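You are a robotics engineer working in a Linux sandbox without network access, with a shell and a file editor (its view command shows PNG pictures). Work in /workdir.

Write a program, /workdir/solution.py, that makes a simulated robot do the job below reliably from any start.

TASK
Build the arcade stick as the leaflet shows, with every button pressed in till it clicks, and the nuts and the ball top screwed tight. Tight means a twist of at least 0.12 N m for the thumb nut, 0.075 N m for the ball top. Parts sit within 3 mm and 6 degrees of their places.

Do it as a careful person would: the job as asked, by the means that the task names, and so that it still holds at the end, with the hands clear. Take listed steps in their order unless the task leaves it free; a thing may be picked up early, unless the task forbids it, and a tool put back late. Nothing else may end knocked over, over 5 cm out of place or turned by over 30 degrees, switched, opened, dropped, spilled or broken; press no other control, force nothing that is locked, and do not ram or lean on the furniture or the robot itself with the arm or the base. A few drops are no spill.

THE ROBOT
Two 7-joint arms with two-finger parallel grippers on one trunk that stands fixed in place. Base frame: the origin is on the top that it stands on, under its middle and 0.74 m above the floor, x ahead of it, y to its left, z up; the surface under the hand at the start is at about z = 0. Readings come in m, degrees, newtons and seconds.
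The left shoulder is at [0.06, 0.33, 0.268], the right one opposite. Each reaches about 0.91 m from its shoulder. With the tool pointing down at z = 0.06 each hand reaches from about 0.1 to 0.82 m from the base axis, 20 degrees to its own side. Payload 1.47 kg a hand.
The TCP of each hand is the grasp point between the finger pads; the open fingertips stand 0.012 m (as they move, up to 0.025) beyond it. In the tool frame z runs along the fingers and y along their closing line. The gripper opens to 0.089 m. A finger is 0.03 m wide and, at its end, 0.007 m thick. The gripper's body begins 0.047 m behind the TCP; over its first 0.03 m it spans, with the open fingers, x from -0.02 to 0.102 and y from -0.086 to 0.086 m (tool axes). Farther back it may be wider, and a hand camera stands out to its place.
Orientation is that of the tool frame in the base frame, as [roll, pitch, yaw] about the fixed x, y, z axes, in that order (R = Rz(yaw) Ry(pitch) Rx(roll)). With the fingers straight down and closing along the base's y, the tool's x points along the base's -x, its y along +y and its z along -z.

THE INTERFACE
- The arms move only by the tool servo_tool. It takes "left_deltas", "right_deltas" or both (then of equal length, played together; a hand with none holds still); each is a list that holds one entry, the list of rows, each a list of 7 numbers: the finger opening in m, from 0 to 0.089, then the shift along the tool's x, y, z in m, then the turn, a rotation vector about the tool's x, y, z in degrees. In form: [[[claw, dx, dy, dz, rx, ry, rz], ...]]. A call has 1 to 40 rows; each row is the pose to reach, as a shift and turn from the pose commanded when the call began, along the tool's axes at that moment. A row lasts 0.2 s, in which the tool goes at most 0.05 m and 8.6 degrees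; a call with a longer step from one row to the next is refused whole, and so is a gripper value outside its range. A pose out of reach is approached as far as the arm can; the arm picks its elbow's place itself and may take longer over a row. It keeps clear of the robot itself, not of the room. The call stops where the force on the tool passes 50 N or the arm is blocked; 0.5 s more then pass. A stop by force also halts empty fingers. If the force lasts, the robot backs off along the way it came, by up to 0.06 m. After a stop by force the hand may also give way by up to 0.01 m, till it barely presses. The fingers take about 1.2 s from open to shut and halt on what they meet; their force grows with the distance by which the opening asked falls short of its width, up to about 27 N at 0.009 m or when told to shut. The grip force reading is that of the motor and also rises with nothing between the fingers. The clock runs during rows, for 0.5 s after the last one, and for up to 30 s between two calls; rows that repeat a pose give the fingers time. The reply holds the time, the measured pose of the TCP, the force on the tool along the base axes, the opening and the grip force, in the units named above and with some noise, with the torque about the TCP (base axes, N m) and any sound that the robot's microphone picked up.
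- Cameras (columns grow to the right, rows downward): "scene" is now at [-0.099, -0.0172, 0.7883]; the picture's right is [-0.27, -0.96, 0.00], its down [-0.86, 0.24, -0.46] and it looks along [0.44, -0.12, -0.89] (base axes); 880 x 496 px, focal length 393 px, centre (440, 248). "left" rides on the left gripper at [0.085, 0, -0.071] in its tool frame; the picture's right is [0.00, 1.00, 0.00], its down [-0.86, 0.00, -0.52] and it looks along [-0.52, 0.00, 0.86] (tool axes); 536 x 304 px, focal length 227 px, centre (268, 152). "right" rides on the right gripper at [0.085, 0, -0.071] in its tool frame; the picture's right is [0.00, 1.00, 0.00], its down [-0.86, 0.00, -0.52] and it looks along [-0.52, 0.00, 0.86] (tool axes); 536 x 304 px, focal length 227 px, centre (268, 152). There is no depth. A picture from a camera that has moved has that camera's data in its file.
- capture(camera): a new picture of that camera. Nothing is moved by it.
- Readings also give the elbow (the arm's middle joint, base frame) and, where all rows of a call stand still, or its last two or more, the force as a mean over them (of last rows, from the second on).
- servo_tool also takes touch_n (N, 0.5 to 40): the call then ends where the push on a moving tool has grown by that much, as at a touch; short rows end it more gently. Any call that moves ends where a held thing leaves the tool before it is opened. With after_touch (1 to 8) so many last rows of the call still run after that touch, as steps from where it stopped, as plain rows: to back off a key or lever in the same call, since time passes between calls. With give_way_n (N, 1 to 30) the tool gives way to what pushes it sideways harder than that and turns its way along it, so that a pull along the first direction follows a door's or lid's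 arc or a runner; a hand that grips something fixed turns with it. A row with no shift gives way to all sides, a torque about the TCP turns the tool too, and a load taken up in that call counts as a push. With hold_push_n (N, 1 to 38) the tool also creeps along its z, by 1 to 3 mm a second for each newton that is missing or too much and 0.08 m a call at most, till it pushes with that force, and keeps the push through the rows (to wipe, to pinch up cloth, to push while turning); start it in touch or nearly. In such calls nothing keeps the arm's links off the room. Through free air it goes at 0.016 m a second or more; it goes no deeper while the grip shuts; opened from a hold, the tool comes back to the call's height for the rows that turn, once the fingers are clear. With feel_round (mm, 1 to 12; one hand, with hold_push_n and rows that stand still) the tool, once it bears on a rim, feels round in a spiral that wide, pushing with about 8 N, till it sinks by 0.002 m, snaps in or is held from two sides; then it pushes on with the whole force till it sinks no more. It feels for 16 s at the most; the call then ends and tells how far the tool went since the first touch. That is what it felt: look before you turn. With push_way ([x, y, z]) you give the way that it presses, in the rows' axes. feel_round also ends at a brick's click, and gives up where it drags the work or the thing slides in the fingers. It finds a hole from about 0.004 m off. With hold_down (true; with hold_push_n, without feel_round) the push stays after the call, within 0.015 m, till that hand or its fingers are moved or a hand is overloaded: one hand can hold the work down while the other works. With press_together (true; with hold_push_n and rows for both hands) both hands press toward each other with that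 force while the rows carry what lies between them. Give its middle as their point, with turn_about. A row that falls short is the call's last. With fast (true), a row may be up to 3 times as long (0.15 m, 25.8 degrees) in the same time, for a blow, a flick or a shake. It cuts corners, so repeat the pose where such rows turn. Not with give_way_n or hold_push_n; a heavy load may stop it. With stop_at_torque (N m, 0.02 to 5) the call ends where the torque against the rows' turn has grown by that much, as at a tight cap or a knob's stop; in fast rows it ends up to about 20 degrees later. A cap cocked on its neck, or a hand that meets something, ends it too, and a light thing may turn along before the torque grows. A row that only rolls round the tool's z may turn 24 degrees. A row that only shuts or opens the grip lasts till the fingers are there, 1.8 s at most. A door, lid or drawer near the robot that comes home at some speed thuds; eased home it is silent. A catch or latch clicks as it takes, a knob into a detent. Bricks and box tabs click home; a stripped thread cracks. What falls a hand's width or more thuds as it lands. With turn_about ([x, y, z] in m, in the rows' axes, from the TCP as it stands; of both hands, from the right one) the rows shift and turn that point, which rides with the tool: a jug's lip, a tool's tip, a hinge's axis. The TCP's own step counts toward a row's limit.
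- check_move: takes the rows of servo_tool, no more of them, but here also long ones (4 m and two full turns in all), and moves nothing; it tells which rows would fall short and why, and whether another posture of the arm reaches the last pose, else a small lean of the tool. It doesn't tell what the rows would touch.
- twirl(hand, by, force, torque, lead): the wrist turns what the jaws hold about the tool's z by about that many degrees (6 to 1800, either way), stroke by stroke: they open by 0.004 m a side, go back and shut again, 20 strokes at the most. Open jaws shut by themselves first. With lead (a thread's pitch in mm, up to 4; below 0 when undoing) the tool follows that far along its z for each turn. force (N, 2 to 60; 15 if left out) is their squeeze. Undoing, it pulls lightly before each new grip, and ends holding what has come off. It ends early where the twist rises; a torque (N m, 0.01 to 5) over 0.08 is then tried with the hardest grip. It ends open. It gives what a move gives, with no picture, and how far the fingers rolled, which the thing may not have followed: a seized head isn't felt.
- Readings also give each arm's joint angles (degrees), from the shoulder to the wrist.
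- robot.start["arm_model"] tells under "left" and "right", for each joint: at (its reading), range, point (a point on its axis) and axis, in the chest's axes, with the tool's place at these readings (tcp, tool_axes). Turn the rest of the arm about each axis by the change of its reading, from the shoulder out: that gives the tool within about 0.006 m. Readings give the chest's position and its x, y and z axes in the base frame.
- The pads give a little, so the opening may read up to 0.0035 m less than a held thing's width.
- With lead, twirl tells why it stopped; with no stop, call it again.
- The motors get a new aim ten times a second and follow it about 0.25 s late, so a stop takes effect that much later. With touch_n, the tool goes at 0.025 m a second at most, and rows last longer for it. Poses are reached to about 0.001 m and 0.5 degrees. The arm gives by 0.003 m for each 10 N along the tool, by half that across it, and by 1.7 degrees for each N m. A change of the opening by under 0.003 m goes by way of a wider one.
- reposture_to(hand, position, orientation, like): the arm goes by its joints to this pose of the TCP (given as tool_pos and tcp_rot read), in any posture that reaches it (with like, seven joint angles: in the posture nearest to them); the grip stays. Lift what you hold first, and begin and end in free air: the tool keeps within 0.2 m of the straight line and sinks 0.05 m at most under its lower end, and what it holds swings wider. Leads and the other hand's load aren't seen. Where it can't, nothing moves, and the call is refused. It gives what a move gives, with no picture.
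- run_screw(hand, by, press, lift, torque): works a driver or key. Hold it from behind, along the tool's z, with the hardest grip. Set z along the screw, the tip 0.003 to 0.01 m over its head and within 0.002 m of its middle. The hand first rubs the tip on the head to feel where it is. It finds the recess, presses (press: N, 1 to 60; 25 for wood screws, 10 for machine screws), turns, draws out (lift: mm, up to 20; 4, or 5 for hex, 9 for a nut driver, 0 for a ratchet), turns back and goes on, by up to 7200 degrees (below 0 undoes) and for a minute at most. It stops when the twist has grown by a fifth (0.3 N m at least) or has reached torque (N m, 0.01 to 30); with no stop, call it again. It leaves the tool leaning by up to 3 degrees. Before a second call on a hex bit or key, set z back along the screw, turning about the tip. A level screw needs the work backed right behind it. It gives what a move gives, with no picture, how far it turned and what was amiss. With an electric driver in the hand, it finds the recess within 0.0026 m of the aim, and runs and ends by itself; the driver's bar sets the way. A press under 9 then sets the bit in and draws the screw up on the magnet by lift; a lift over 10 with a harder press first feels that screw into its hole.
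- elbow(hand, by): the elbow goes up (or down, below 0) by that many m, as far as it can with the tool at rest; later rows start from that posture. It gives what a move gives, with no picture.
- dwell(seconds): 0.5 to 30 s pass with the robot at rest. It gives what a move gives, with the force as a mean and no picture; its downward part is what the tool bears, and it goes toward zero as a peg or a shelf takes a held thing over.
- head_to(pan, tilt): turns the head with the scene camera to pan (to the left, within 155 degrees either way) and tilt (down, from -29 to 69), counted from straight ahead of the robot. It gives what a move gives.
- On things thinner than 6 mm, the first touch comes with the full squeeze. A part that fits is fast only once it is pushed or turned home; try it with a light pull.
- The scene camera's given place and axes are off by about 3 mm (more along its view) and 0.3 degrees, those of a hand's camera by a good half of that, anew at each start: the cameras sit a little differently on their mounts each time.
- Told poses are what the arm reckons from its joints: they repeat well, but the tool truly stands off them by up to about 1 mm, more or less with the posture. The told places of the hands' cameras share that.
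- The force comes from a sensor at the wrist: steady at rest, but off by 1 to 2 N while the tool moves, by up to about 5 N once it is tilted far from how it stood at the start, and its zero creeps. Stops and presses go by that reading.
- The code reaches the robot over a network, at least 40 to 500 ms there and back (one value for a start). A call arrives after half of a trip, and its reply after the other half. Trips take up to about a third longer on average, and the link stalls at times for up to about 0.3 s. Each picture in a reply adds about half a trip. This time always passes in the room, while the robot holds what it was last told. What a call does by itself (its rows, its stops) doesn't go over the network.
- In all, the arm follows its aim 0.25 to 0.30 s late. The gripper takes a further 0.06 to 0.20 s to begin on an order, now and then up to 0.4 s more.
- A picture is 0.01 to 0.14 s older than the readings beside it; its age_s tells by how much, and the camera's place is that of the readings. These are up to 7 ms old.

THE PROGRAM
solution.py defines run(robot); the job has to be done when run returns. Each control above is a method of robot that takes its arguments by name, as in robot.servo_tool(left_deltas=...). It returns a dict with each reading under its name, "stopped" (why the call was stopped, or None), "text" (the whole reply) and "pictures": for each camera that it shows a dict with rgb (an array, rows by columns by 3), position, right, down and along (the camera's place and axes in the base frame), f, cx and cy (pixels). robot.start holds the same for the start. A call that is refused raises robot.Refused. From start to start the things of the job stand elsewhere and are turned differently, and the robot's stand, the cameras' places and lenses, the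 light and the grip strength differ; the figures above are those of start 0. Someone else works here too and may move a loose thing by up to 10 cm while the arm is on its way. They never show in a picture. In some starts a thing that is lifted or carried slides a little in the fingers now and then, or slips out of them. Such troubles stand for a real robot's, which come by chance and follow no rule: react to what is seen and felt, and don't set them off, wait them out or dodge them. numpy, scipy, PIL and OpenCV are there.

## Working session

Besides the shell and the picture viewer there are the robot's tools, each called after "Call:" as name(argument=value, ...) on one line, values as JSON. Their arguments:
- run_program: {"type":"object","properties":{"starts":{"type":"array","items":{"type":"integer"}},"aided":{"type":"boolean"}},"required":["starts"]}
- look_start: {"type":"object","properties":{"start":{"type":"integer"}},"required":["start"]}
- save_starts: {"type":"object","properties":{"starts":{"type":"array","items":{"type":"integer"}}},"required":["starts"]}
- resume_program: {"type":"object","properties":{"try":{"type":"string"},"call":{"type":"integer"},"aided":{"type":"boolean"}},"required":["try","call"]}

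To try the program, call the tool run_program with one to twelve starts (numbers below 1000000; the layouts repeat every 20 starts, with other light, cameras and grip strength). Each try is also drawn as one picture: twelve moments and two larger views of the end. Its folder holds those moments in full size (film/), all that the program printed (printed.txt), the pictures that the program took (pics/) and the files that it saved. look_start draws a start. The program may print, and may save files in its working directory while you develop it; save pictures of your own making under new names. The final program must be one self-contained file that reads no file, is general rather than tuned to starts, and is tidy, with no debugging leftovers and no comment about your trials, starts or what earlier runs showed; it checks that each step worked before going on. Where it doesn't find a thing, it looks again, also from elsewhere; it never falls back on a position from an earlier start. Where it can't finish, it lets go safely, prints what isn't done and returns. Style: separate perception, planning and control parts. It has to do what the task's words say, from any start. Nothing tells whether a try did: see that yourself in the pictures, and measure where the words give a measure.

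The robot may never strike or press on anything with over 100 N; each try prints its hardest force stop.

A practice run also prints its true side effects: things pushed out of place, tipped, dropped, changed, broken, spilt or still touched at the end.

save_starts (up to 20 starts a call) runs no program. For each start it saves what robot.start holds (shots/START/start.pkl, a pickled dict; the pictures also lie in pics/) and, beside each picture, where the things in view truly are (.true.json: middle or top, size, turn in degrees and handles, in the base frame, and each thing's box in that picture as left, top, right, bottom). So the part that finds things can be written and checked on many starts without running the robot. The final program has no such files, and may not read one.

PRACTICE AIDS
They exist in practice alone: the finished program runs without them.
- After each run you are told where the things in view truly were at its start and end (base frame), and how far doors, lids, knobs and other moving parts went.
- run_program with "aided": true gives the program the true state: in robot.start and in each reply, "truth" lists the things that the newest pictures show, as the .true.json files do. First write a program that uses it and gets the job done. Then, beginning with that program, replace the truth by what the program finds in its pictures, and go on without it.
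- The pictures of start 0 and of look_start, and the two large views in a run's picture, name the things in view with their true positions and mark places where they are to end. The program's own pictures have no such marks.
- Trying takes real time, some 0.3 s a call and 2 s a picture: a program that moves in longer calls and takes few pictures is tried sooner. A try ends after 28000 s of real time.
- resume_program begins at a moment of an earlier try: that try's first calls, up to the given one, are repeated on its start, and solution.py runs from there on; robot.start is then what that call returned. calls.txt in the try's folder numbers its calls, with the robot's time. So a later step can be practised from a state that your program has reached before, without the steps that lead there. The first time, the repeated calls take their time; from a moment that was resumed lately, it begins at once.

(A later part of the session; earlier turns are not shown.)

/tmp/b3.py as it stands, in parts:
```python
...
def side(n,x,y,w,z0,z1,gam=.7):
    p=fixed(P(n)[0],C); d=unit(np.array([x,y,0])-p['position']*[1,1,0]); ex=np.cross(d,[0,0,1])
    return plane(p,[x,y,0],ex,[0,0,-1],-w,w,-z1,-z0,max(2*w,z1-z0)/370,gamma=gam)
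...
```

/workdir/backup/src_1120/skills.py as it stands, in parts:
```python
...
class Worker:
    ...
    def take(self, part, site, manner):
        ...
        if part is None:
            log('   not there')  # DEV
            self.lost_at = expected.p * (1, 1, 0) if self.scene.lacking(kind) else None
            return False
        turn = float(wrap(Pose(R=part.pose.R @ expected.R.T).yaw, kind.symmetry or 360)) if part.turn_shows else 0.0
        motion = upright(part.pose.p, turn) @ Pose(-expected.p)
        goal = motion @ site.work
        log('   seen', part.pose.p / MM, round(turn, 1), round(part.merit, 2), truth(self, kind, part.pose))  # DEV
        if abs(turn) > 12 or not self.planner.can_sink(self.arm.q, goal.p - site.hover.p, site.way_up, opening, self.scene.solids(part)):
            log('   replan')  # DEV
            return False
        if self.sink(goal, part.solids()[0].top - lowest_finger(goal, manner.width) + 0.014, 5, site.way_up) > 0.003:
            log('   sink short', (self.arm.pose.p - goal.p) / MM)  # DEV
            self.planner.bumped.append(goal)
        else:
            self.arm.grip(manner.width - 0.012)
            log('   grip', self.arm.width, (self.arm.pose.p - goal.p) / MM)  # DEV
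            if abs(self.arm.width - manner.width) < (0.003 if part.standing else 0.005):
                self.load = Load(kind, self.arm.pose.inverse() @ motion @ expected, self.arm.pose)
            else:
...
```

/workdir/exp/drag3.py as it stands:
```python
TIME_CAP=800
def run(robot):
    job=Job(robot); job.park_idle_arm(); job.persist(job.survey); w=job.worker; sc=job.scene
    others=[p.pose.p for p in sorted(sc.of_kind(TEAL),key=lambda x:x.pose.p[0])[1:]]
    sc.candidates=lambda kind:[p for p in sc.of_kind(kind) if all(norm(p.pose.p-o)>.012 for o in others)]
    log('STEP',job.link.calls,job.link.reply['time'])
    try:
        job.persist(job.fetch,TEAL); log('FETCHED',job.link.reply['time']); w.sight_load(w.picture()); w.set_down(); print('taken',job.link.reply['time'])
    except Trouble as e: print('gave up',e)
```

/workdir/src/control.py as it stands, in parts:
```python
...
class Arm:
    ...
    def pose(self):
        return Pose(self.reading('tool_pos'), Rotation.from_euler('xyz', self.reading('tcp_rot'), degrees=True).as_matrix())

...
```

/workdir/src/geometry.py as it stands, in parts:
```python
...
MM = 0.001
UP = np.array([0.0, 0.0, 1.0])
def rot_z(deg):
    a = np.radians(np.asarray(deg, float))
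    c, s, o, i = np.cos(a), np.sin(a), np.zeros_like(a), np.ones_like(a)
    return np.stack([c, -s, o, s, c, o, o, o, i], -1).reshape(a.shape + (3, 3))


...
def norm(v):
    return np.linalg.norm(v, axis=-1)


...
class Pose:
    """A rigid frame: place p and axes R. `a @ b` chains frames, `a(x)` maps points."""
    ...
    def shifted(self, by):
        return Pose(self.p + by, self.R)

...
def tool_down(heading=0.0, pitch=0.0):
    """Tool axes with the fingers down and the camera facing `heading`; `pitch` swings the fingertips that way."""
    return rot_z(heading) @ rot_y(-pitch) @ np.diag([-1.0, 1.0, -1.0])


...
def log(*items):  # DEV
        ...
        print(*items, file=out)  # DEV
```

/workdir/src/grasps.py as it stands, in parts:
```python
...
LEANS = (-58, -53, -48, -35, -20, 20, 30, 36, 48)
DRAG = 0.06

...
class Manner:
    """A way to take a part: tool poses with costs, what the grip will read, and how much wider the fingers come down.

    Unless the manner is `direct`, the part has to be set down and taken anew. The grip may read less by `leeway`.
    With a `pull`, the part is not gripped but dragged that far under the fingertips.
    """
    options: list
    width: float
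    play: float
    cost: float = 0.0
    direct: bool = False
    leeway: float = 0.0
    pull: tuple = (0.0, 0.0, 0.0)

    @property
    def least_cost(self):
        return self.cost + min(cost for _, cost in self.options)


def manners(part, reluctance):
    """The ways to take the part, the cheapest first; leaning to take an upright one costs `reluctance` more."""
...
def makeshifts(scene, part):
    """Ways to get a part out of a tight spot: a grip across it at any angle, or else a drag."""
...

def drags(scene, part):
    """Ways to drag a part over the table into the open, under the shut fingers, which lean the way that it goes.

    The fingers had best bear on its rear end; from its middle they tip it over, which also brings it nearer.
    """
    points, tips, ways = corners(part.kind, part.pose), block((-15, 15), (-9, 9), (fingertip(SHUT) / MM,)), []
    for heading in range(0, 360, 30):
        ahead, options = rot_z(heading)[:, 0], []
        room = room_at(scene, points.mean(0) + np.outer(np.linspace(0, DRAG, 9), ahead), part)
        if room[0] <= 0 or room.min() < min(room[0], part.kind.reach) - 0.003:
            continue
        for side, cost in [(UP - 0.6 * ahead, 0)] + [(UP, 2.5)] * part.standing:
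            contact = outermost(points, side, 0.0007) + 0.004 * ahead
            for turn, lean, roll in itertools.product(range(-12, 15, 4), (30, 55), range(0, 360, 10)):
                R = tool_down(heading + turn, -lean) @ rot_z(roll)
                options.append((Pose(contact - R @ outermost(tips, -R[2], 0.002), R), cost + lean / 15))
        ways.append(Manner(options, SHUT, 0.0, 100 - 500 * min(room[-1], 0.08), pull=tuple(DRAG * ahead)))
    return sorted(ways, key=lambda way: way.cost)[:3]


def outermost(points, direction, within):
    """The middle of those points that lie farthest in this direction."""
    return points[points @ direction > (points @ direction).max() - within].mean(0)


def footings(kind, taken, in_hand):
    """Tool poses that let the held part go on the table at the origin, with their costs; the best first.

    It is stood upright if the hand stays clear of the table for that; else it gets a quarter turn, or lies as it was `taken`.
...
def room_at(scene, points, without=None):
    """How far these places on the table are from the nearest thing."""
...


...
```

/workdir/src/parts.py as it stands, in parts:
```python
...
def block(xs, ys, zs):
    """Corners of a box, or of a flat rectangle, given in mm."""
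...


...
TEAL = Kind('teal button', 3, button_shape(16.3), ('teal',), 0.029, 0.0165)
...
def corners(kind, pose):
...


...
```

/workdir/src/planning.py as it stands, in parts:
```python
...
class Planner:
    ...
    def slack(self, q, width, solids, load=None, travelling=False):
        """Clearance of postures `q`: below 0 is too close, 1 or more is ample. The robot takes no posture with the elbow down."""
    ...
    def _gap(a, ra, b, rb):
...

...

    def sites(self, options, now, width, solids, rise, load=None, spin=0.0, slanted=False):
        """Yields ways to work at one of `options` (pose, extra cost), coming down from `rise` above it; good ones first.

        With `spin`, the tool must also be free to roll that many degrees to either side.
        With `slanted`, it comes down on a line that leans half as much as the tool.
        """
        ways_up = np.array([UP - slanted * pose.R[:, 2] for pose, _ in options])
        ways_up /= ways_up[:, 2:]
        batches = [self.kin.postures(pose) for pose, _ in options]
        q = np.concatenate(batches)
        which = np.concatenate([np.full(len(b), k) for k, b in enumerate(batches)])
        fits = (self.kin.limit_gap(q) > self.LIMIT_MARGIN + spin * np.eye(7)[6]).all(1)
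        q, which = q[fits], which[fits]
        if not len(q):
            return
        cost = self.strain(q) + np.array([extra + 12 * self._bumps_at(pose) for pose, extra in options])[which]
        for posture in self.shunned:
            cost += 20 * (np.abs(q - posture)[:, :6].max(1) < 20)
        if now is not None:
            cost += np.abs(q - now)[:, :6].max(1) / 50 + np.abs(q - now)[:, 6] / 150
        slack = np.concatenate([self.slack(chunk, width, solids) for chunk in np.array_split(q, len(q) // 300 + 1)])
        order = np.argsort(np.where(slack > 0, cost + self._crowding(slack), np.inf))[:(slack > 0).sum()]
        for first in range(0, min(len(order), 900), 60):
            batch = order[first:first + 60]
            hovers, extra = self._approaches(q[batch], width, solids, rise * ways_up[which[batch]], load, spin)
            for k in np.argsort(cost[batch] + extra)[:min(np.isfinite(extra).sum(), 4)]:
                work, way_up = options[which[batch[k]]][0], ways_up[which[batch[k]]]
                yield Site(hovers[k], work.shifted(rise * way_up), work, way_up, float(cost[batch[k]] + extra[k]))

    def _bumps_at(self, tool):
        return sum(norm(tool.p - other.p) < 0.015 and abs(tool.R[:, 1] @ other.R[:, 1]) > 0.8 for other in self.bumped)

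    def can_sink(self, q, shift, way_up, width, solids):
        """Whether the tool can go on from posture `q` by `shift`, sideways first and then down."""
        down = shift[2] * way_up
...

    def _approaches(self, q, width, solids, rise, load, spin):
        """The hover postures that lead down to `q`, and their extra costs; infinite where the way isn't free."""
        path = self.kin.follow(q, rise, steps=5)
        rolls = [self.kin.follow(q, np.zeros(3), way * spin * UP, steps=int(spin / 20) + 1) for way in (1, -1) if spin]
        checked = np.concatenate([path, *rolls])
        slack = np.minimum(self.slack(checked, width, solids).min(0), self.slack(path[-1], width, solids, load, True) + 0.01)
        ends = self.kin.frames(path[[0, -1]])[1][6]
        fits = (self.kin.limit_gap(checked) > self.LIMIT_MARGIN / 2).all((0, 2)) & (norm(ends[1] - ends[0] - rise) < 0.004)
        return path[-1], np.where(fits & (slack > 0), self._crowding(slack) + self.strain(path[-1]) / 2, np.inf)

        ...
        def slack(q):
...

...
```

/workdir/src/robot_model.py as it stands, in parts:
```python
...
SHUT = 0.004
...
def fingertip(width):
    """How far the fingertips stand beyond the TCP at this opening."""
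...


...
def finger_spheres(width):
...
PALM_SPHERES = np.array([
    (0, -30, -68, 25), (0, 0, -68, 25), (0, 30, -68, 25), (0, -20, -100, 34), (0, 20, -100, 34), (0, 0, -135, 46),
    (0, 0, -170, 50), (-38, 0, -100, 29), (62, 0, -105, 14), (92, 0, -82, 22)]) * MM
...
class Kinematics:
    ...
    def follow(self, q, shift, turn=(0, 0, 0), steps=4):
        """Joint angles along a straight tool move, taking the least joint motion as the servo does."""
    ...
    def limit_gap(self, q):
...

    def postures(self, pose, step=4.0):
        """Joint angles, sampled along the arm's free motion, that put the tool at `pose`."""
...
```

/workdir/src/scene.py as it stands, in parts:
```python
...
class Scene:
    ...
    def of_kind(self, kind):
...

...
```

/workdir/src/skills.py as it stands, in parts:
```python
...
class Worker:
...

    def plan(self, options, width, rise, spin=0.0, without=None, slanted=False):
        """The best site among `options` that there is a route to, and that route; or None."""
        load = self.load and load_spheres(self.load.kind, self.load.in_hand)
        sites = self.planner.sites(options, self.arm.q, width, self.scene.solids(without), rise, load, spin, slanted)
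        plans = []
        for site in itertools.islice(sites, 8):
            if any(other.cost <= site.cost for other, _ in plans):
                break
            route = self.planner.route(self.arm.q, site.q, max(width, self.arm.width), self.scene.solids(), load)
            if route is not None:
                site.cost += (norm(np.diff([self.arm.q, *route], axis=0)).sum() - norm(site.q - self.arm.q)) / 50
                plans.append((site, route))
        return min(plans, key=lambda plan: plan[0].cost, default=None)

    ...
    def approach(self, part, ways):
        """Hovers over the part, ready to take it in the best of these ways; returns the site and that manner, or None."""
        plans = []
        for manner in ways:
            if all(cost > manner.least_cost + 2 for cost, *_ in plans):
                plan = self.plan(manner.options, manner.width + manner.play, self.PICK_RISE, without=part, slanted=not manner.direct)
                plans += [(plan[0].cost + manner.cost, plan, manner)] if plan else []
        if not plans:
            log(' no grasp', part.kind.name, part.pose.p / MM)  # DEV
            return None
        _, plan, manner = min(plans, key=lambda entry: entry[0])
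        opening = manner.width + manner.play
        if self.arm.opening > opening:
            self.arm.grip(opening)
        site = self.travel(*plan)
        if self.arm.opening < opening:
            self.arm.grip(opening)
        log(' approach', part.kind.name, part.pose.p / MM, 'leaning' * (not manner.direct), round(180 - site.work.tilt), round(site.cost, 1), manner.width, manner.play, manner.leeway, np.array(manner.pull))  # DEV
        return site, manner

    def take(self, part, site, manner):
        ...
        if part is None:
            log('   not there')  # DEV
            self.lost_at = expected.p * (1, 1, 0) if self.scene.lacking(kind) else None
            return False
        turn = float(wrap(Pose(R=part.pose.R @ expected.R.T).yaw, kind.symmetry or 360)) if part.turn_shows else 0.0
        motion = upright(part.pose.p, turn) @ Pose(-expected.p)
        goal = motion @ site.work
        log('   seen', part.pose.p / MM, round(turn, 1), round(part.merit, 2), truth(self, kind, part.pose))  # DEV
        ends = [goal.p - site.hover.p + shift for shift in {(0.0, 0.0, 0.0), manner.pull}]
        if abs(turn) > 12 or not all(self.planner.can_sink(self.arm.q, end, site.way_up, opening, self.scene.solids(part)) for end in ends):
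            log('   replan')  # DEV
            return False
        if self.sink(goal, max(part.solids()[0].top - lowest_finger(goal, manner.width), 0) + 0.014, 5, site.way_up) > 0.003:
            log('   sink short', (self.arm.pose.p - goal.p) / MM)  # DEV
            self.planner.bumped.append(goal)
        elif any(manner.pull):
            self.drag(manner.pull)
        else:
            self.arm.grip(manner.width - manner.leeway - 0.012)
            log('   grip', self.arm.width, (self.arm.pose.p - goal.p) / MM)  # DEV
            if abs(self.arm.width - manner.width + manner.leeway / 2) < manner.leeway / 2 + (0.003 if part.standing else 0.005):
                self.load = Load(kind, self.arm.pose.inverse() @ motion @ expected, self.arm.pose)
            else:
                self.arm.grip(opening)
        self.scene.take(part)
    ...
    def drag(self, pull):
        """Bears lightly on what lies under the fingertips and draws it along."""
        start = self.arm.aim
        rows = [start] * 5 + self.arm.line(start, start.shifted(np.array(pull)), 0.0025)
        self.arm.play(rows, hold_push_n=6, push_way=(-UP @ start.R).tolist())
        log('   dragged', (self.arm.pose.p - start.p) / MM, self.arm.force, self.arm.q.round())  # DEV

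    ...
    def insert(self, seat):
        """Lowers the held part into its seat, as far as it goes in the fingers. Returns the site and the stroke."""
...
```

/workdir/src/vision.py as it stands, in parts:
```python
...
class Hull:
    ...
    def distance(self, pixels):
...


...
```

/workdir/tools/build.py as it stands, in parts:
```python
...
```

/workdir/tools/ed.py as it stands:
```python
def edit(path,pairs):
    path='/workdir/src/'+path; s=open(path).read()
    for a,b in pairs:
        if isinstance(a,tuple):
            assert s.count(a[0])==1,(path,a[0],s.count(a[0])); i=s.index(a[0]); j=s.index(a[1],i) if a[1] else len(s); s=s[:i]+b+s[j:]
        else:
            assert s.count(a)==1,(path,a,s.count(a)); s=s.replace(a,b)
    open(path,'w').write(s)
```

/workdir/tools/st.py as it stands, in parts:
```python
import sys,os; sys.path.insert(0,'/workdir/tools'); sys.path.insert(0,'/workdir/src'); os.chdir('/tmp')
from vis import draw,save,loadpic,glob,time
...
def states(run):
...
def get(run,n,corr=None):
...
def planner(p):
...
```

```bash
cd /workdir && python3 - <<'EOF'
import sys; sys.path.insert(0,'/workdir/tools')
from ed import edit
edit('planning.py',[
("    def sites(self, options, now, width, solids, rise, load=None, spin=0.0, slanted=False):","    def sites(self, options, now, width, solids, rise, load=None, spin=0.0, slanted=False, pull=None):"),
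("        With `spin`, the tool must also be free to roll that many degrees to either side.\n","        With `spin`, the tool must also be free to roll that many degrees to either side, and with `pull`, to shift by that.\n"),
("rise * ways_up[which[batch]], load, spin)","rise * ways_up[which[batch]], load, spin, pull)"),
("    def _approaches(self, q, width, solids, rise, load, spin):","    def _approaches(self, q, width, solids, rise, load, spin, pull):"),
("        checked = np.concatenate([path, *rolls])\n","        checked = np.concatenate([path, *rolls] + ([] if pull is None else [self.kin.follow(q, pull)]))\n"),
])
edit('skills.py',[
("    def plan(self, options, width, rise, spin=0.0, without=None, slanted=False):","    def plan(self, options, width, rise, spin=0.0, without=None, slanted=False, pull=None):"),
("rise, load, spin, slanted)","rise, load, spin, slanted, pull)"),
("self.PICK_RISE, without=part, slanted=not manner.direct)","self.PICK_RISE, 0.0, part, not manner.direct, manner.pull)"),
("manner.leeway, np.array(manner.pull))  # DEV","manner.leeway, manner.pull)  # DEV"),
("""        ends = [goal.p - site.hover.p + shift for shift in {(0.0, 0.0, 0.0), manner.pull}]
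        if abs(turn) > 12 or not all(self.planner.can_sink(self.arm.q, end, site.way_up, opening, self.scene.solids(part)) for end in ends):
            log('   replan')  # DEV
""","""        if abs(turn) > 12 or not self.planner.can_sink(self.arm.q, goal.p - site.hover.p, site.way_up, opening, self.scene.solids(part)):
            log('   replan')  # DEV
            self.planner.bumped += [goal] * (abs(turn) < 2 and norm(goal.p - site.work.p) < 0.001)
"""),
("        elif any(manner.pull):\n","        elif manner.pull is not None:\n"),
("start.shifted(np.array(pull))","start.shifted(pull)"),
])
edit('grasps.py',[("    pull: tuple = (0.0, 0.0, 0.0)\n","    pull: np.ndarray = None\n"),("pull=tuple(DRAG * ahead)","pull=DRAG * ahead")])
EOF
cat > /tmp/d.py <<'EOF'
import sys; sys.path.insert(0,'/workdir/tools')
from st import *
import collections
p=get('045_start19',41); P=planner(p); sc=p.scene; K=P.kin
part=min(sc.of_kind(TEAL),key=lambda x:x.pose.p[0]); print(part.pose.p, sc.room.wall_y)
tips=block((-15, 15), (-9, 9), (fingertip(SHUT) / MM,))
solids=sc.solids(part)
hand=np.vstack([PALM_SPHERES,finger_spheres(SHUT)])
def handok(tool):
    c=tool(hand[:,:3]); r=hand[:,3]
    g=(norm(c-K.foot_guard[:3])-np.maximum(r,.009)-K.foot_guard[3]).min()
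    base=K.links[0]; w=(sc.room.distance(c)-r).min()
    return g,w
for a,d in ((0,0),(7,0),(7,7),(5,7),(9,5)):
  t=time.time(); res=[]
  for turn,lean,roll in itertools.product(range(-12,15,4),(40,48,55,62),range(0,360,15)):
    R=tool_down(turn,-lean)@rot_z(roll); contact=part.pose.p+np.array([-a,-d,29])*MM
    tool=Pose(contact-R@outermost(tips,-R[2],0.002),R)
    g,w=handok(tool)
    if g<.022 or w<.004: continue
    q=K.postures(tool,8.); q=q[(K.limit_gap(q)>P.LIMIT_MARGIN).all(1)]
    if len(q):
        s=P.slack(q,SHUT,solids)
        if s.max()>0: res.append((round(float(s.max()),2),turn,lean,roll,round(g/MM)))
  res.sort(reverse=True); print(a,d,len(res),collections.Counter(r[2] for r in res),res[:12],round(time.time()-t,1))
EOF
OMP_NUM_THREADS=1 python3 /tmp/d.py
```

```text
[ 0.08 -0.41  0.  ] -0.4946671236235287
0 0 9 Counter({55: 3, 62: 3, 48: 2, 40: 1}) [(0.2, 4, 55, 105, 24), (0.16, 4, 48, 105, 24), (0.15, 8, 62, 105, 24), (0.15, 4, 62, 105, 25), (0.04, 0, 62, 105, 25), (0.04, 0, 55, 105, 25), (0.04, 0, 48, 105, 24), (0.04, 0, 40, 105, 24), (0.01, 8, 55, 105, 22)] 0.1
7 0 4 Counter({62: 2, 55: 1, 48: 1}) [(0.15, 4, 62, 105, 24), (0.04, 0, 62, 105, 24), (0.04, 0, 55, 105, 24), (0.04, 0, 48, 105, 23)] 0.1
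7 7 6 Counter({55: 3, 62: 2, 48: 1}) [(0.23, 4, 55, 120, 27), (0.07, 0, 55, 120, 27), (0.07, 0, 48, 120, 27), (0.06, 8, 55, 120, 25), (0.05, 4, 62, 105, 25), (0.02, 12, 62, 120, 22)] 0.2
5 7 8 Counter({55: 4, 62: 3, 48: 1}) [(0.31, 4, 55, 120, 27), (0.14, 8, 55, 120, 27), (0.12, 12, 62, 120, 24), (0.07, 0, 55, 120, 27), (0.07, 0, 48, 120, 27), (0.05, 4, 62, 105, 27), (0.04, -4, 62, 15, 26), (0.01, 4, 55, 105, 23)] 0.2
9 5 4 Counter({55: 2, 62: 2}) [(0.16, 0, 55, 120, 25), (0.05, 4, 62, 105, 23), (0.03, 8, 62, 120, 25), (0.01, 4, 55, 120, 25)] 0.1
```

```bash
cd /workdir && python3 - <<'EOF'
import sys; sys.path.insert(0,'/workdir/tools')
from ed import edit
edit('grasps.py',[(("def drags(scene, part):","def outermost("),'''def drags(scene, part):
    """Ways to drag a part over the table into the open."""
    middle, headings = corners(part.kind, part.pose).mean(0), []
    for heading in range(0, 360, 30):
        room = room_at(scene, middle + np.outer(np.linspace(0, DRAG, 9), rot_z(heading)[:, 0]), part)
        if room[0] > 0 and room.min() > min(room[0], part.kind.reach) - 0.003:
            headings.append((100 - 500 * min(room[-1], 0.08), heading))
    return [Manner(drag_poses(part, heading), SHUT, 0.0, cost, pull=DRAG * rot_z(heading)[:, 0]) for cost, heading in sorted(headings)[:3]]


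def drag_poses(part, heading):
    """Tool poses that bear on a part with the shut fingers, which lean the way that it is to go; with their costs.

    They had best bear on its rear end; from its middle they tip it over, which also brings it nearer.
    """
    points, tips = corners(part.kind, part.pose), block((-15, 15), (-9, 9), (fingertip(SHUT) / MM,))
    aheads = rot_z(heading + np.array([0] if part.turn_shows else [0, -45, 45]))[..., 0]
    contacts = [(outermost(points, UP - 0.6 * ahead, 0.0007) + 0.004 * ahead, 0) for ahead in aheads]
    contacts.append((outermost(points, UP, 0.0007) + 0.004 * aheads[0], 6))
    options = []
    for turn, lean, roll in itertools.product(range(-12, 15, 4), (30, 55), range(0, 360, 5)):
        R = tool_down(heading + turn, -lean) @ rot_z(roll)
        corner = R @ outermost(tips, -R[2], 0.002)
        options += [(Pose(contact - corner, R), cost + lean / 15) for contact, cost in contacts]
    return options


'''),("DRAG = 0.06","DRAG = 0.07")])
edit('planning.py',[("""        ways_up = np.array([UP - slanted * pose.R[:, 2] for pose, _ in options])
""","""        options = self._sift(options, width)
        if not options:
            return
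        ways_up = np.array([UP - slanted * pose.R[:, 2] for pose, _ in options])
"""),
("    def _bumps_at(self, tool):",'''    def _sift(self, options, width):
        """Those of the options, or some hundreds of them, at which the hand itself is clear of the room and the arm's foot."""
        hand, guard = np.vstack([PALM_SPHERES, finger_spheres(width)]), self.kin.foot_guard[None]
        centres = np.array([tool(hand[:, :3]) for tool, _ in options]).reshape(-1, len(hand), 3)
        to_foot = self._gap(centres, np.maximum(hand[:, 3], self.FINGER_BULK), guard[:, :3], guard[:, 3])
        free = np.flatnonzero((to_foot > self.SELF_MARGIN[0]) & (self.scene.room.distance(centres) > hand[:, 3]).all(1))
        return [options[k] for k in (free if len(free) <= 800 else self.random.choice(free, 800, replace=False))]

    def _bumps_at(self, tool):''')])
EOF
cat > /tmp/d.py <<'EOF'
import sys; sys.path.insert(0,'/workdir/tools')
from st import *
import collections
for run,n in (('045_start19',41),('045_start59',41),('045_start99',42),('045_start79',None),('045_start99',63),('045_start79',-1)):
    S=sorted(states(run)); n=[k for k in S if k>36][0] if n is None else S[-1] if n==-1 else n
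    p=get(run,n); P=planner(p); sc=p.scene; K=P.kin
    part=min(sc.of_kind(TEAL),key=lambda x:x.pose.p[0]); t=time.time(); ways=makeshifts(sc,part); print(run,n,part.pose.p/MM, round(part.pose.tilt),round(time.time()-t,1))
    for m in manners(part,3)+ways:
        t=time.time()
        s=next(P.sites(m.options,None,m.width+m.play,sc.solids(part),.095,slanted=not m.direct,pull=m.pull),None)
        if s:
            tips=block((-15, 15), (-9, 9), (fingertip(SHUT) / MM,)); c=s.work(outermost(tips,-s.work.R[2],.002))
            print('   ',len(m.options),m.pull,round(m.cost),round(s.cost,1),s.q.round(),(c-part.pose.p)/MM,round(time.time()-t,1))
        else: print('    none',len(m.options),m.pull,round(time.time()-t,1))
EOF
OMP_NUM_THREADS=1 python3 /tmp/d.py
```

```text
045_start19 41 [  82.81 -411.86    0.  ] 0 0.3
    none 24 None 0.0
    none 216 None 0.0
    none 216 None 0.0
    none 720 None 0.0
    none 720 None 0.0
    4032 [0.07 0.   0.  ] 70 11.3 [  97.   45. -109.  157.    8.   90. -106.] [-5.64 -5.64 27.3 ] 0.8
    none 4032 [-0.06 -0.04  0.  ] 0.0
    none 4032 [ 0.06 -0.04  0.  ] 0.0
045_start59 41 [  82.78 -411.72    0.  ] 0 0.3
    none 24 None 0.0
    none 216 None 0.0
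    none 216 None 0.0
    none 720 None 0.0
    none 720 None 0.0
    4032 [0.07 0.   0.  ] 70 11.4 [  97.   45. -109.  157.    8.   91. -106.] [-5.64 -5.64 27.3 ] 0.7
    none 4032 [-0.06 -0.04  0.  ] 0.0
    none 4032 [ 0.06 -0.04  0.  ] 0.0
045_start99 42 [  82.4  -411.12    0.  ] 0 0.3
    none 24 None 0.0
    none 216 None 0.0
    none 216 None 0.0
    none 720 None 0.0
    none 720 None 0.0
    4032 [0.07 0.   0.  ] 70 12.3 [  97.   45. -109.  158.    8.   91. -106.] [-5.64 -5.64 27.3 ] 0.6
    none 4032 [-0.06 -0.04  0.  ] 0.0
    none 4032 [ 0.06 -0.04  0.  ] 0.0
045_start79 42 [  84.89 -411.74    0.  ] 0 0.3
    none 24 None 0.0
    none 216 None 0.0
    none 216 None 0.0
    none 720 None 0.0
    none 720 None 0.0
    4032 [0.07 0.   0.  ] 69 10.7 [  97.   45. -109.  157.    8.   91. -106.] [-5.64 -5.64 27.3 ] 0.8
    none 4032 [-0.06 -0.04  0.  ] 0.0
    none 4032 [ 0.06 -0.04  0.  ] 0.0
045_start99 63 [  92.73 -407.32   15.49] 91 0.4
    none 20 None 0.0
    none 20 None 0.0
    none 20 None 0.0
    none 20 None 0.0
    none 720 None 0.0
    none 720 None 0.0
    2016 [0.07 0.   0.  ] 71 9.7 [  98.   42. -106.  154.    8.   90. -129.] [ 5.14  0.09 12.82] 2.0
    none 2016 [ 0.06 -0.04  0.  ] 0.1
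    none 2016 [-0.06 -0.04  0.  ] 0.0
045_start79 259 [  93.22 -396.69   15.65] 92 0.3
    none 20 None 0.0
    none 20 None 0.0
    none 20 None 0.0
    none 20 None 0.0
    none 720 None 0.0
    none 720 None 0.0
    none 2016 [ 0.06 -0.04  0.  ] 0.0
    none 2016 [0.07 0.   0.  ] 0.0
    none 2016 [-0.04 -0.06  0.  ] 0.0
```

```bash
cd /workdir && python3 - <<'EOF'
import sys; sys.path.insert(0,'/workdir/tools')
from ed import edit
edit('grasps.py',[(("    aheads = rot_z(heading + np.array([0] if","    options = []\n    for turn, lean, roll"),'''    contacts = [(outermost(points, UP, 0.0007) + 0.004 * rot_z(heading)[:, 0], 6)]
    for aside in (0, -45, 45):
        ahead = rot_z(heading + aside)[:, 0]
        contacts.append((outermost(points, UP - 0.6 * ahead, 0.0007) + 0.004 * ahead, 8 * bool(aside and part.turn_shows)))
''')])
EOF
OMP_NUM_THREADS=1 python3 /tmp/d.py | grep -v none; sed -i 's/^TIME_CAP=800/TIME_CAP=400/' exp/drag3.py; python3 tools/build.py dev exp/drag3.py
```

```text
045_start19 41 [  82.81 -411.86    0.  ] 0 0.3
    4032 [0.07 0.   0.  ] 70 11.3 [  97.   45. -109.  157.    8.   90. -106.] [-5.64 -5.64 27.3 ] 0.9
045_start59 41 [  82.78 -411.72    0.  ] 0 0.3
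    4032 [0.07 0.   0.  ] 70 11.4 [  97.   45. -109.  157.    8.   91. -106.] [-5.64 -5.64 27.3 ] 0.8
045_start99 42 [  82.4  -411.12    0.  ] 0 0.3
    4032 [0.07 0.   0.  ] 70 12.3 [  97.   45. -109.  158.    8.   91. -106.] [-5.64 -5.64 27.3 ] 0.7
045_start79 42 [  84.89 -411.74    0.  ] 0 0.3
    4032 [0.07 0.   0.  ] 69 10.7 [  97.   45. -109.  157.    8.   91. -106.] [-5.64 -5.64 27.3 ] 1.0
045_start99 63 [  92.73 -407.32   15.49] 91 0.4
    4032 [0.07 0.   0.  ] 71 9.7 [  98.   42. -106.  154.    8.   90. -129.] [ 5.14  0.09 12.82] 2.8
045_start79 259 [  93.22 -396.69   15.65] 92 0.4
2578 lines
```

Call:
run_program(starts=[19,59,79], aided=true)

```text
start 19: the program ran to its end; ended at 232 s after 122 calls; force stops 0; side effects: none; picture: runs/046_start19/film.png
truly, at the start (base frame, m): encoder board middle [0.408, -0.062, 0.006], turned -75.0 degrees; lever unit middle [0.439, 0.048, 0.042], turned -158.0 degrees; control panel middle [0.231, 0.168, 0.014], turned -27.0 degrees; shaft sleeve middle [0.367, 0.015, 0.019], turned 13.0 degrees; dust washer middle [0.527, 0.083, 0.011], turned 105.0 degrees; thumb nut middle [0.416, -0.446, 0.008], turned -42.0 degrees; thumb nut middle [0.417, -0.175, 0.008], turned -85.0 degrees; thumb nut middle [0.3, -0.338, 0.008], turned -58.0 degrees; thumb nut middle [0.319, -0.222, 0.008], turned 158.0 degrees; orange button middle [0.021, -0.168, 0.014], turned -110.0 degrees; orange button middle [0.103, -0.069, 0.014], turned 55.0 degrees; orange button middle [0.196, -0.337, 0.014], turned 116.0 degrees; teal button middle [0.35, -0.282, 0.014], turned -153.0 degrees; white button middle [0.486, -0.271, 0.014], turned 158.0 degrees; white button middle [0.493, -0.09, 0.014], turned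 -56.0 degrees; white button middle [0.141, -0.284, 0.014], turned -73.0 degrees
truly, at the end (base frame, m): encoder board middle [0.408, -0.062, 0.006], turned -75.0 degrees; lever unit middle [0.439, 0.048, 0.042], turned -158.0 degrees; control panel middle [0.231, 0.168, 0.014], turned -27.0 degrees; shaft sleeve middle [0.367, 0.015, 0.019], turned 13.0 degrees; dust washer middle [0.527, 0.083, 0.011], turned 105.0 degrees; thumb nut middle [0.416, -0.446, 0.008], turned -42.0 degrees; thumb nut middle [0.417, -0.175, 0.008], turned -85.0 degrees; thumb nut middle [0.3, -0.338, 0.008], turned -58.0 degrees; thumb nut middle [0.319, -0.222, 0.008], turned 158.0 degrees; orange button middle [0.021, -0.168, 0.014], turned -110.0 degrees; orange button middle [0.103, -0.069, 0.014], turned 55.0 degrees; orange button middle [0.196, -0.337, 0.014], turned 116.0 degrees; teal button middle [0.269, -0.425, 0.014], turned -138.0 degrees; teal button middle [0.394, 0.12, 0.014], turned -108.0 degrees; teal button middle [0.35, -0.282, 0.014], turned -153.0 degrees; white button middle [0.486, -0.271, 0.014], turned 158.0 degrees
taken 232.2

start 59: the program ran to its end; ended at 248 s after 146 calls; force stops 0; side effects: none; picture: runs/046_start59/film.png
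truly, at the start (base frame, m): encoder board middle [0.408, -0.062, 0.006], turned -75.0 degrees; lever unit middle [0.439, 0.048, 0.042], turned -158.0 degrees; control panel middle [0.231, 0.169, 0.014], turned -27.0 degrees; shaft sleeve middle [0.367, 0.015, 0.019], turned 13.0 degrees; dust washer middle [0.527, 0.083, 0.011], turned 105.0 degrees; thumb nut middle [0.416, -0.446, 0.008], turned -42.0 degrees; thumb nut middle [0.417, -0.175, 0.008], turned -85.0 degrees; thumb nut middle [0.3, -0.338, 0.008], turned -58.0 degrees; thumb nut middle [0.319, -0.222, 0.008], turned 158.0 degrees; orange button middle [0.021, -0.168, 0.014], turned -110.0 degrees; orange button middle [0.103, -0.069, 0.014], turned 55.0 degrees; teal button middle [0.269, -0.424, 0.014], turned -138.0 degrees; teal button middle [0.35, -0.282, 0.014], turned -153.0 degrees; white button middle [0.486, -0.271, 0.014], turned 158.0 degrees; white button middle [0.493, -0.09, 0.014], turned -56.0 degrees; ball top middle [0.242, -0.24, 0.016], turned 61.0 degrees
truly, at the end (base frame, m): encoder board middle [0.408, -0.062, 0.006], turned -75.0 degrees; lever unit middle [0.439, 0.048, 0.042], turned -158.0 degrees; control panel middle [0.231, 0.169, 0.014], turned -27.0 degrees; shaft sleeve middle [0.367, 0.015, 0.019], turned 13.0 degrees; dust washer middle [0.527, 0.083, 0.011], turned 105.0 degrees; thumb nut middle [0.416, -0.446, 0.008], turned -42.0 degrees; thumb nut middle [0.417, -0.175, 0.008], turned -85.0 degrees; thumb nut middle [0.3, -0.338, 0.008], turned -58.0 degrees; thumb nut middle [0.319, -0.222, 0.008], turned 158.0 degrees; orange button middle [0.021, -0.168, 0.014], turned -110.0 degrees; orange button middle [0.103, -0.069, 0.014], turned 55.0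 degrees; orange button middle [0.196, -0.337, 0.014], turned 116.0 degrees; teal button middle [0.409, -0.33, 0.014], turned -108.0 degrees; teal button middle [0.35, -0.282, 0.014], turned -153.0 degrees; white button middle [0.486, -0.271, 0.014], turned 158.0 degrees; white button middle [0.493, -0.09, 0.014], turned -56.0 degrees
taken 247.5

start 79: the program ran to its end; ended at 202 s after 106 calls; force stops 0; side effects: none; picture: runs/046_start79/film.png
truly, at the start (base frame, m): encoder board middle [0.408, -0.062, 0.006], turned -75.0 degrees; lever unit middle [0.439, 0.048, 0.042], turned -158.0 degrees; control panel middle [0.231, 0.169, 0.014], turned -27.0 degrees; shaft sleeve middle [0.367, 0.015, 0.019], turned 13.0 degrees; dust washer middle [0.527, 0.083, 0.011], turned 105.0 degrees; thumb nut middle [0.416, -0.446, 0.008], turned -42.0 degrees; thumb nut middle [0.417, -0.175, 0.008], turned -85.0 degrees; thumb nut middle [0.3, -0.338, 0.008], turned -58.0 degrees; thumb nut middle [0.319, -0.222, 0.008], turned 158.0 degrees; orange button middle [0.021, -0.168, 0.014], turned -110.0 degrees; orange button middle [0.103, -0.069, 0.014], turned 55.0 degrees; teal button middle [0.35, -0.282, 0.014], turned -153.0 degrees; white button middle [0.486, -0.271, 0.014], turned 158.0 degrees; white button middle [0.493, -0.09, 0.014], turned -56.0 degrees; white button middle [0.141, -0.284, 0.014], turned -73.0 degrees; ball top middle [0.242, -0.24, 0.016], turned 61.0 degrees
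truly, at the end (base frame, m): encoder board middle [0.408, -0.062, 0.006], turned -75.0 degrees; lever unit middle [0.439, 0.048, 0.042], turned -158.0 degrees; control panel middle [0.231, 0.169, 0.014], turned -27.0 degrees; shaft sleeve middle [0.367, 0.015, 0.019], turned 13.0 degrees; dust washer middle [0.527, 0.083, 0.011], turned 105.0 degrees; thumb nut middle [0.416, -0.446, 0.008], turned -42.0 degrees; thumb nut middle [0.417, -0.175, 0.008], turned -85.0 degrees; thumb nut middle [0.3, -0.338, 0.008], turned -58.0 degrees; thumb nut middle [0.319, -0.222, 0.008], turned 158.0 degrees; orange button middle [0.021, -0.168, 0.014], turned -110.0 degrees; orange button middle [0.103, -0.069, 0.014], turned 55.0 degrees; orange button middle [0.196, -0.337, 0.014], turned 116.0 degrees; teal button middle [0.269, -0.424, 0.014], turned -138.0 degrees; teal button middle [0.424, -0.241, 0.014], turned -168.0 degrees; teal button middle [0.35, -0.282, 0.014], turned -153.0 degrees; white button middle [0.486, -0.271, 0.014], turned 158.0 degrees
taken 202.2
```

```bash
cd /workdir; cp -r src backup/src_1225; for r in runs/046*; do echo == $r; sed -n '/STEP/,$p' $r/log.txt | grep -v "picture\|held" | cut -c1-150 | head -40; done; python3 tools/build.py dev
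```

```text
== runs/046_start19
STEP 36 60.8
 no grasp teal button [  83.36 -411.87    0.  ]
 approach teal button [  83.36 -411.87    0.  ] leaning 55 13.3 0.004 0.0 0.0 [0.07 0.   0.  ]
   seen [  83.01 -411.49    0.  ] 0.0 1.0 TRUE [82, -412, 14] yaw 135.0 tilt 0 z [0.0, 0.029]
     # 44 servo_tool 85.4 ["right hand out of reach, approached as far as the arm can: row 5 (row 5: the arm would meet the robot's body; short by 0.0
   sink short [2.39 0.54 3.31]
SEEK teal button [  85.4  -410.95] 45
   strays teal button [(83, -412, 0, 0, 0.62, 0.93), (84, -414, 31, 176, 0.54, 0.93)]
   identify teal button [  82.05 -410.66   -2.12] axis [-0.1  -0.04  0.99] 6.2 0.53 1.0
    TRUE [82, -412, 14] yaw 135.0 tilt 0 z [0.0, 0.029]
 no grasp teal button [  82.05 -410.66    0.  ]
 approach teal button [  82.05 -410.66    0.  ] leaning 55 26.9 0.004 0.0 0.0 [0.07 0.   0.  ]
   fallen seen [ 1.01 -0.92  0.  ] 0.52 1.0
   seen [  83.06 -411.58    0.  ] 0.0 2.0 TRUE [82, -412, 14] yaw 135.0 tilt 0 z [0.0, 0.029]
   dragged [69.7  -0.2  -3.56] [-2.5  0.4  5.9] [  68.   37.  -76.  155.   15.   72. -104.]
SEEK teal button [ 151.95 -412.07] 62
   strays teal button [(150, -411, 0, 0, 0.6, 1.0), (150, -410, -3, 1, 0.52, 1.0)]
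   identify teal button [ 150.55 -411.86   -1.12] axis [-0.02  0.05  1.  ] 3.0 0.76 1.0
    TRUE [150, -411, 14] yaw 132.0 tilt 0 z [0.0, 0.029]
 approach teal button [ 150.55 -411.86    0.  ] leaning 36 7.2 0.0328 0.014 0.0 None
   fallen seen [-0.14  1.08  0.  ] 0.59 1.0
   seen [ 150.41 -410.78    0.  ] 0.0 2.0 TRUE [150, -411, 14] yaw 132.0 tilt 0 z [0.0, 0.029]
   grip 0.0328 [ 0.36 -0.45  0.26]
   refused [ 138.   38. -144.  163.    2.   80.  -35.] [ 77.  10. -48. 127. -20.  73. -38.]
     # 88 servo_tool 176.0 ['stopped in row 5 touch'] [-0.6  0.4  0.7]
   set down [ 410.35 -239.68    0.19] 0 36 fall 0.2
SEEK teal button [ 410.35 -239.68] 90
   strays teal button [(411, -239, -2, 1, 0.74, 1.0), (411, -240, 0, 0, 0.62, 1.0)]
   identify teal button [ 410.92 -240.86    0.08] axis [-0.01  0.05  1.  ] 3.1 0.59 1.0
    TRUE [410, -240, 14] yaw -167.0 tilt 0 z [0.0, 0.029]
 approach teal button [ 410.92 -240.86    0.  ]  0 1.6 0.0328 0.014 0.0 None
   fallen seen [-0.34  0.64  0.  ] 0.53 1.0
   seen [ 410.58 -240.22    0.  ] 0.0 2.0 TRUE [410, -240, 14] yaw -167.0 tilt 0 z [0.0, 0.029]
   grip 0.0324 [-0.38  0.22 -0.07]
FETCHED 216.5
     # 119 servo_tool 229.3 ['stopped in row 5 touch'] [-0.6  0.4  0.4]
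   set down [395.02 119.89   0.4 ] 0 0 fall 0.4
== runs/046_start59
STEP 55 97.2
 no grasp teal button [  82.69 -411.22    0.  ]
 approach teal button [  82.69 -411.22    0.  ] leaning 55 14.4 0.004 0.0 0.0 [0.07 0.   0.  ]
   seen [  83.13 -411.61    0.  ] 0.0 0.94 TRUE [83, -412, 14] yaw 135.0 tilt 0 z [0.0, 0.029]
   dragged [69.68 -0.58 -3.67] [-3.6  0.1  8.5] [ 67.  35. -74. 155.  13.  72. -97.]
SEEK teal button [ 152.8  -412.25] 64
   strays teal button [(147, -409, 0, 0, 0.66, 1.0), (148, -408, -3, 1, 0.57, 1.0)]
   identify teal button [ 149.13 -407.67    0.47] axis [-0.1  -0.05  0.99] 6.6 0.75 1.0
    TRUE [147, -409, 14] yaw 131.0 tilt 0 z [0.0, 0.029]
 approach teal button [ 149.13 -407.67    0.  ] leaning 30 9.6 0.0328 0.014 0.0 None
   fallen seen [-1.25 -1.05  0.  ] 0.64 1.0
   seen [ 147.88 -408.73    0.  ] 0.0 2.0 TRUE [147, -409, 14] yaw 131.0 tilt 0 z [0.0, 0.029]
   grip 0.0328 [-0.05 -0.38  0.59]
     # 91 servo_tool 165.9 ['stopped in row 4 touch'] [-0.4 -0.1  0.5]
   set down [ 409.87 -330.5    -0.19] 0 30 fall -0.2
SEEK teal button [ 409.87 -330.5 ] 93
   strays teal button [(409, -332, 27, 175, 0.61, 1.0), (410, -331, 0, 0, 0.58, 1.0)]
   identify teal button [ 410.86 -330.32   -0.27] axis [-0.04 -0.05  1.  ] 3.6 0.59 1.0
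    TRUE [410, -331, 14] yaw -139.0 tilt 0 z [0.0, 0.029]
 approach teal button [ 410.86 -330.32    0.  ]  0 1.9 0.0328 0.014 0.0 None
   fallen seen [-0.78 -0.91  0.  ] 0.56 1.0
   seen [ 410.08 -331.23    0.  ] 0.0 2.0 TRUE [410, -331, 14] yaw -139.0 tilt 0 z [0.0, 0.029]
   grip 0.0208 [-0.28 -0.87 -0.77]
SEEK teal button [ 409.8 -332.1] 115
   strays teal button [(366, -401, 0, 5, 0.74, 1.0), (365, -401, 0, 0, 0.66, 1.0)]
   identify teal button [ 367.39 -399.91   -0.17] axis [-0.11 -0.06  0.99] 6.9 0.62 1.0
    TRUE [366, -401, 14] yaw -138.0 tilt 0 z [0.0, 0.029]
 approach teal button [ 367.39 -399.91    0.  ]  0 2.2 0.0328 0.014 0.0 None
   fallen seen [-1.19 -1.07  0.  ] 0.56 1.0
   seen [ 366.2  -400.98    0.  ] 0.0 2.0 TRUE [366, -401, 14] yaw -138.0 tilt 0 z [0.0, 0.029]
   grip 0.0328 [-0.2   0.28 -0.27]
FETCHED 235.8
     # 144 servo_tool 245.1 ['stopped in row 4 touch'] [-0.1  0.3  0.8]
   set down [ 410.5  -329.85    0.1 ] 0 0 fall 0.1
== runs/046_start79
STEP 36 61.9
 no grasp teal button [  84.68 -411.87    0.  ]
 approach teal button [  84.68 -411.87    0.  ] leaning 55 13.2 0.004 0.0 0.0 [0.07 0.   0.  ]
   seen [  84.76 -410.83    0.  ] 0.0 1.07 TRUE [83, -412, 14] yaw 135.0 tilt 0 z [0.0, 0.029]
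   dragged [70.5  -0.55 -3.07] [-2.4 -0.6  5.1] [ 68.  35. -75. 155.  13.  72. -97.]
SEEK teal button [ 154.7  -411.35] 46
   strays teal button [(151, -409, -2, 1, 0.77, 1.0), (151, -409, 0, 0, 0.68, 1.0)]
   identify teal button [ 151.4  -409.86   -0.92] axis [-0.02  0.05  1.  ] 3.0 0.81 1.0
    TRUE [150, -409, 14] yaw 132.0 tilt 0 z [0.0, 0.029]
 approach teal button [ 151.4  -409.86    0.  ] leaning 36 7.9 0.0328 0.014 0.0 None
   fallen seen [0.79 1.63 0.  ] 0.63 1.0
   seen [ 152.19 -408.23    0.  ] 0.0 2.0 TRUE [150, -409, 14] yaw 132.0 tilt 0 z [0.0, 0.029]
   grip 0.0332 [ 0.21 -0.37  0.16]
   refused [ 138.   38. -144.  162.    2.   81.  -35.] [ 71.  11. -43. 125. -20.  72. -39.]
     # 72 servo_tool 145.9 ['stopped in row 5 touch'] [ 0.1 -0.4  0.2]
   set down [ 425.09 -239.89    0.1 ] 0 36 fall 0.1
SEEK teal button [ 425.09 -239.89] 74
   strays teal button [(427, -242, -2, 1, 0.73, 1.0), (426, -242, 0, 0, 0.66, 1.0)]
   identify teal button [ 426.85 -242.16   -0.82] axis [-0.03  0.02  1.  ] 2.2 0.6 1.0
    TRUE [425, -242, 14] yaw -168.0 tilt 0 z [0.0, 0.029]
 approach teal button [ 426.85 -242.16    0.  ]  0 1.0 0.0328 0.014 0.0 None
   fallen seen [-0.66  0.65  0.  ] 0.6 1.0
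   seen [ 426.19 -241.5     0.  ] 0.0 2.0 TRUE [425, -242, 14] yaw -168.0 tilt 0 z [0.0, 0.029]
   grip 0.0324 [-0.09 -0.2  -0.07]
FETCHED 188.8
     # 103 servo_tool 199.2 ['stopped in row 4 touch'] [ 0.4 -0.3  0.2]
   set down [ 425.34 -240.19   -0.1 ] 0 0 fall -0.1
2567 lines
```

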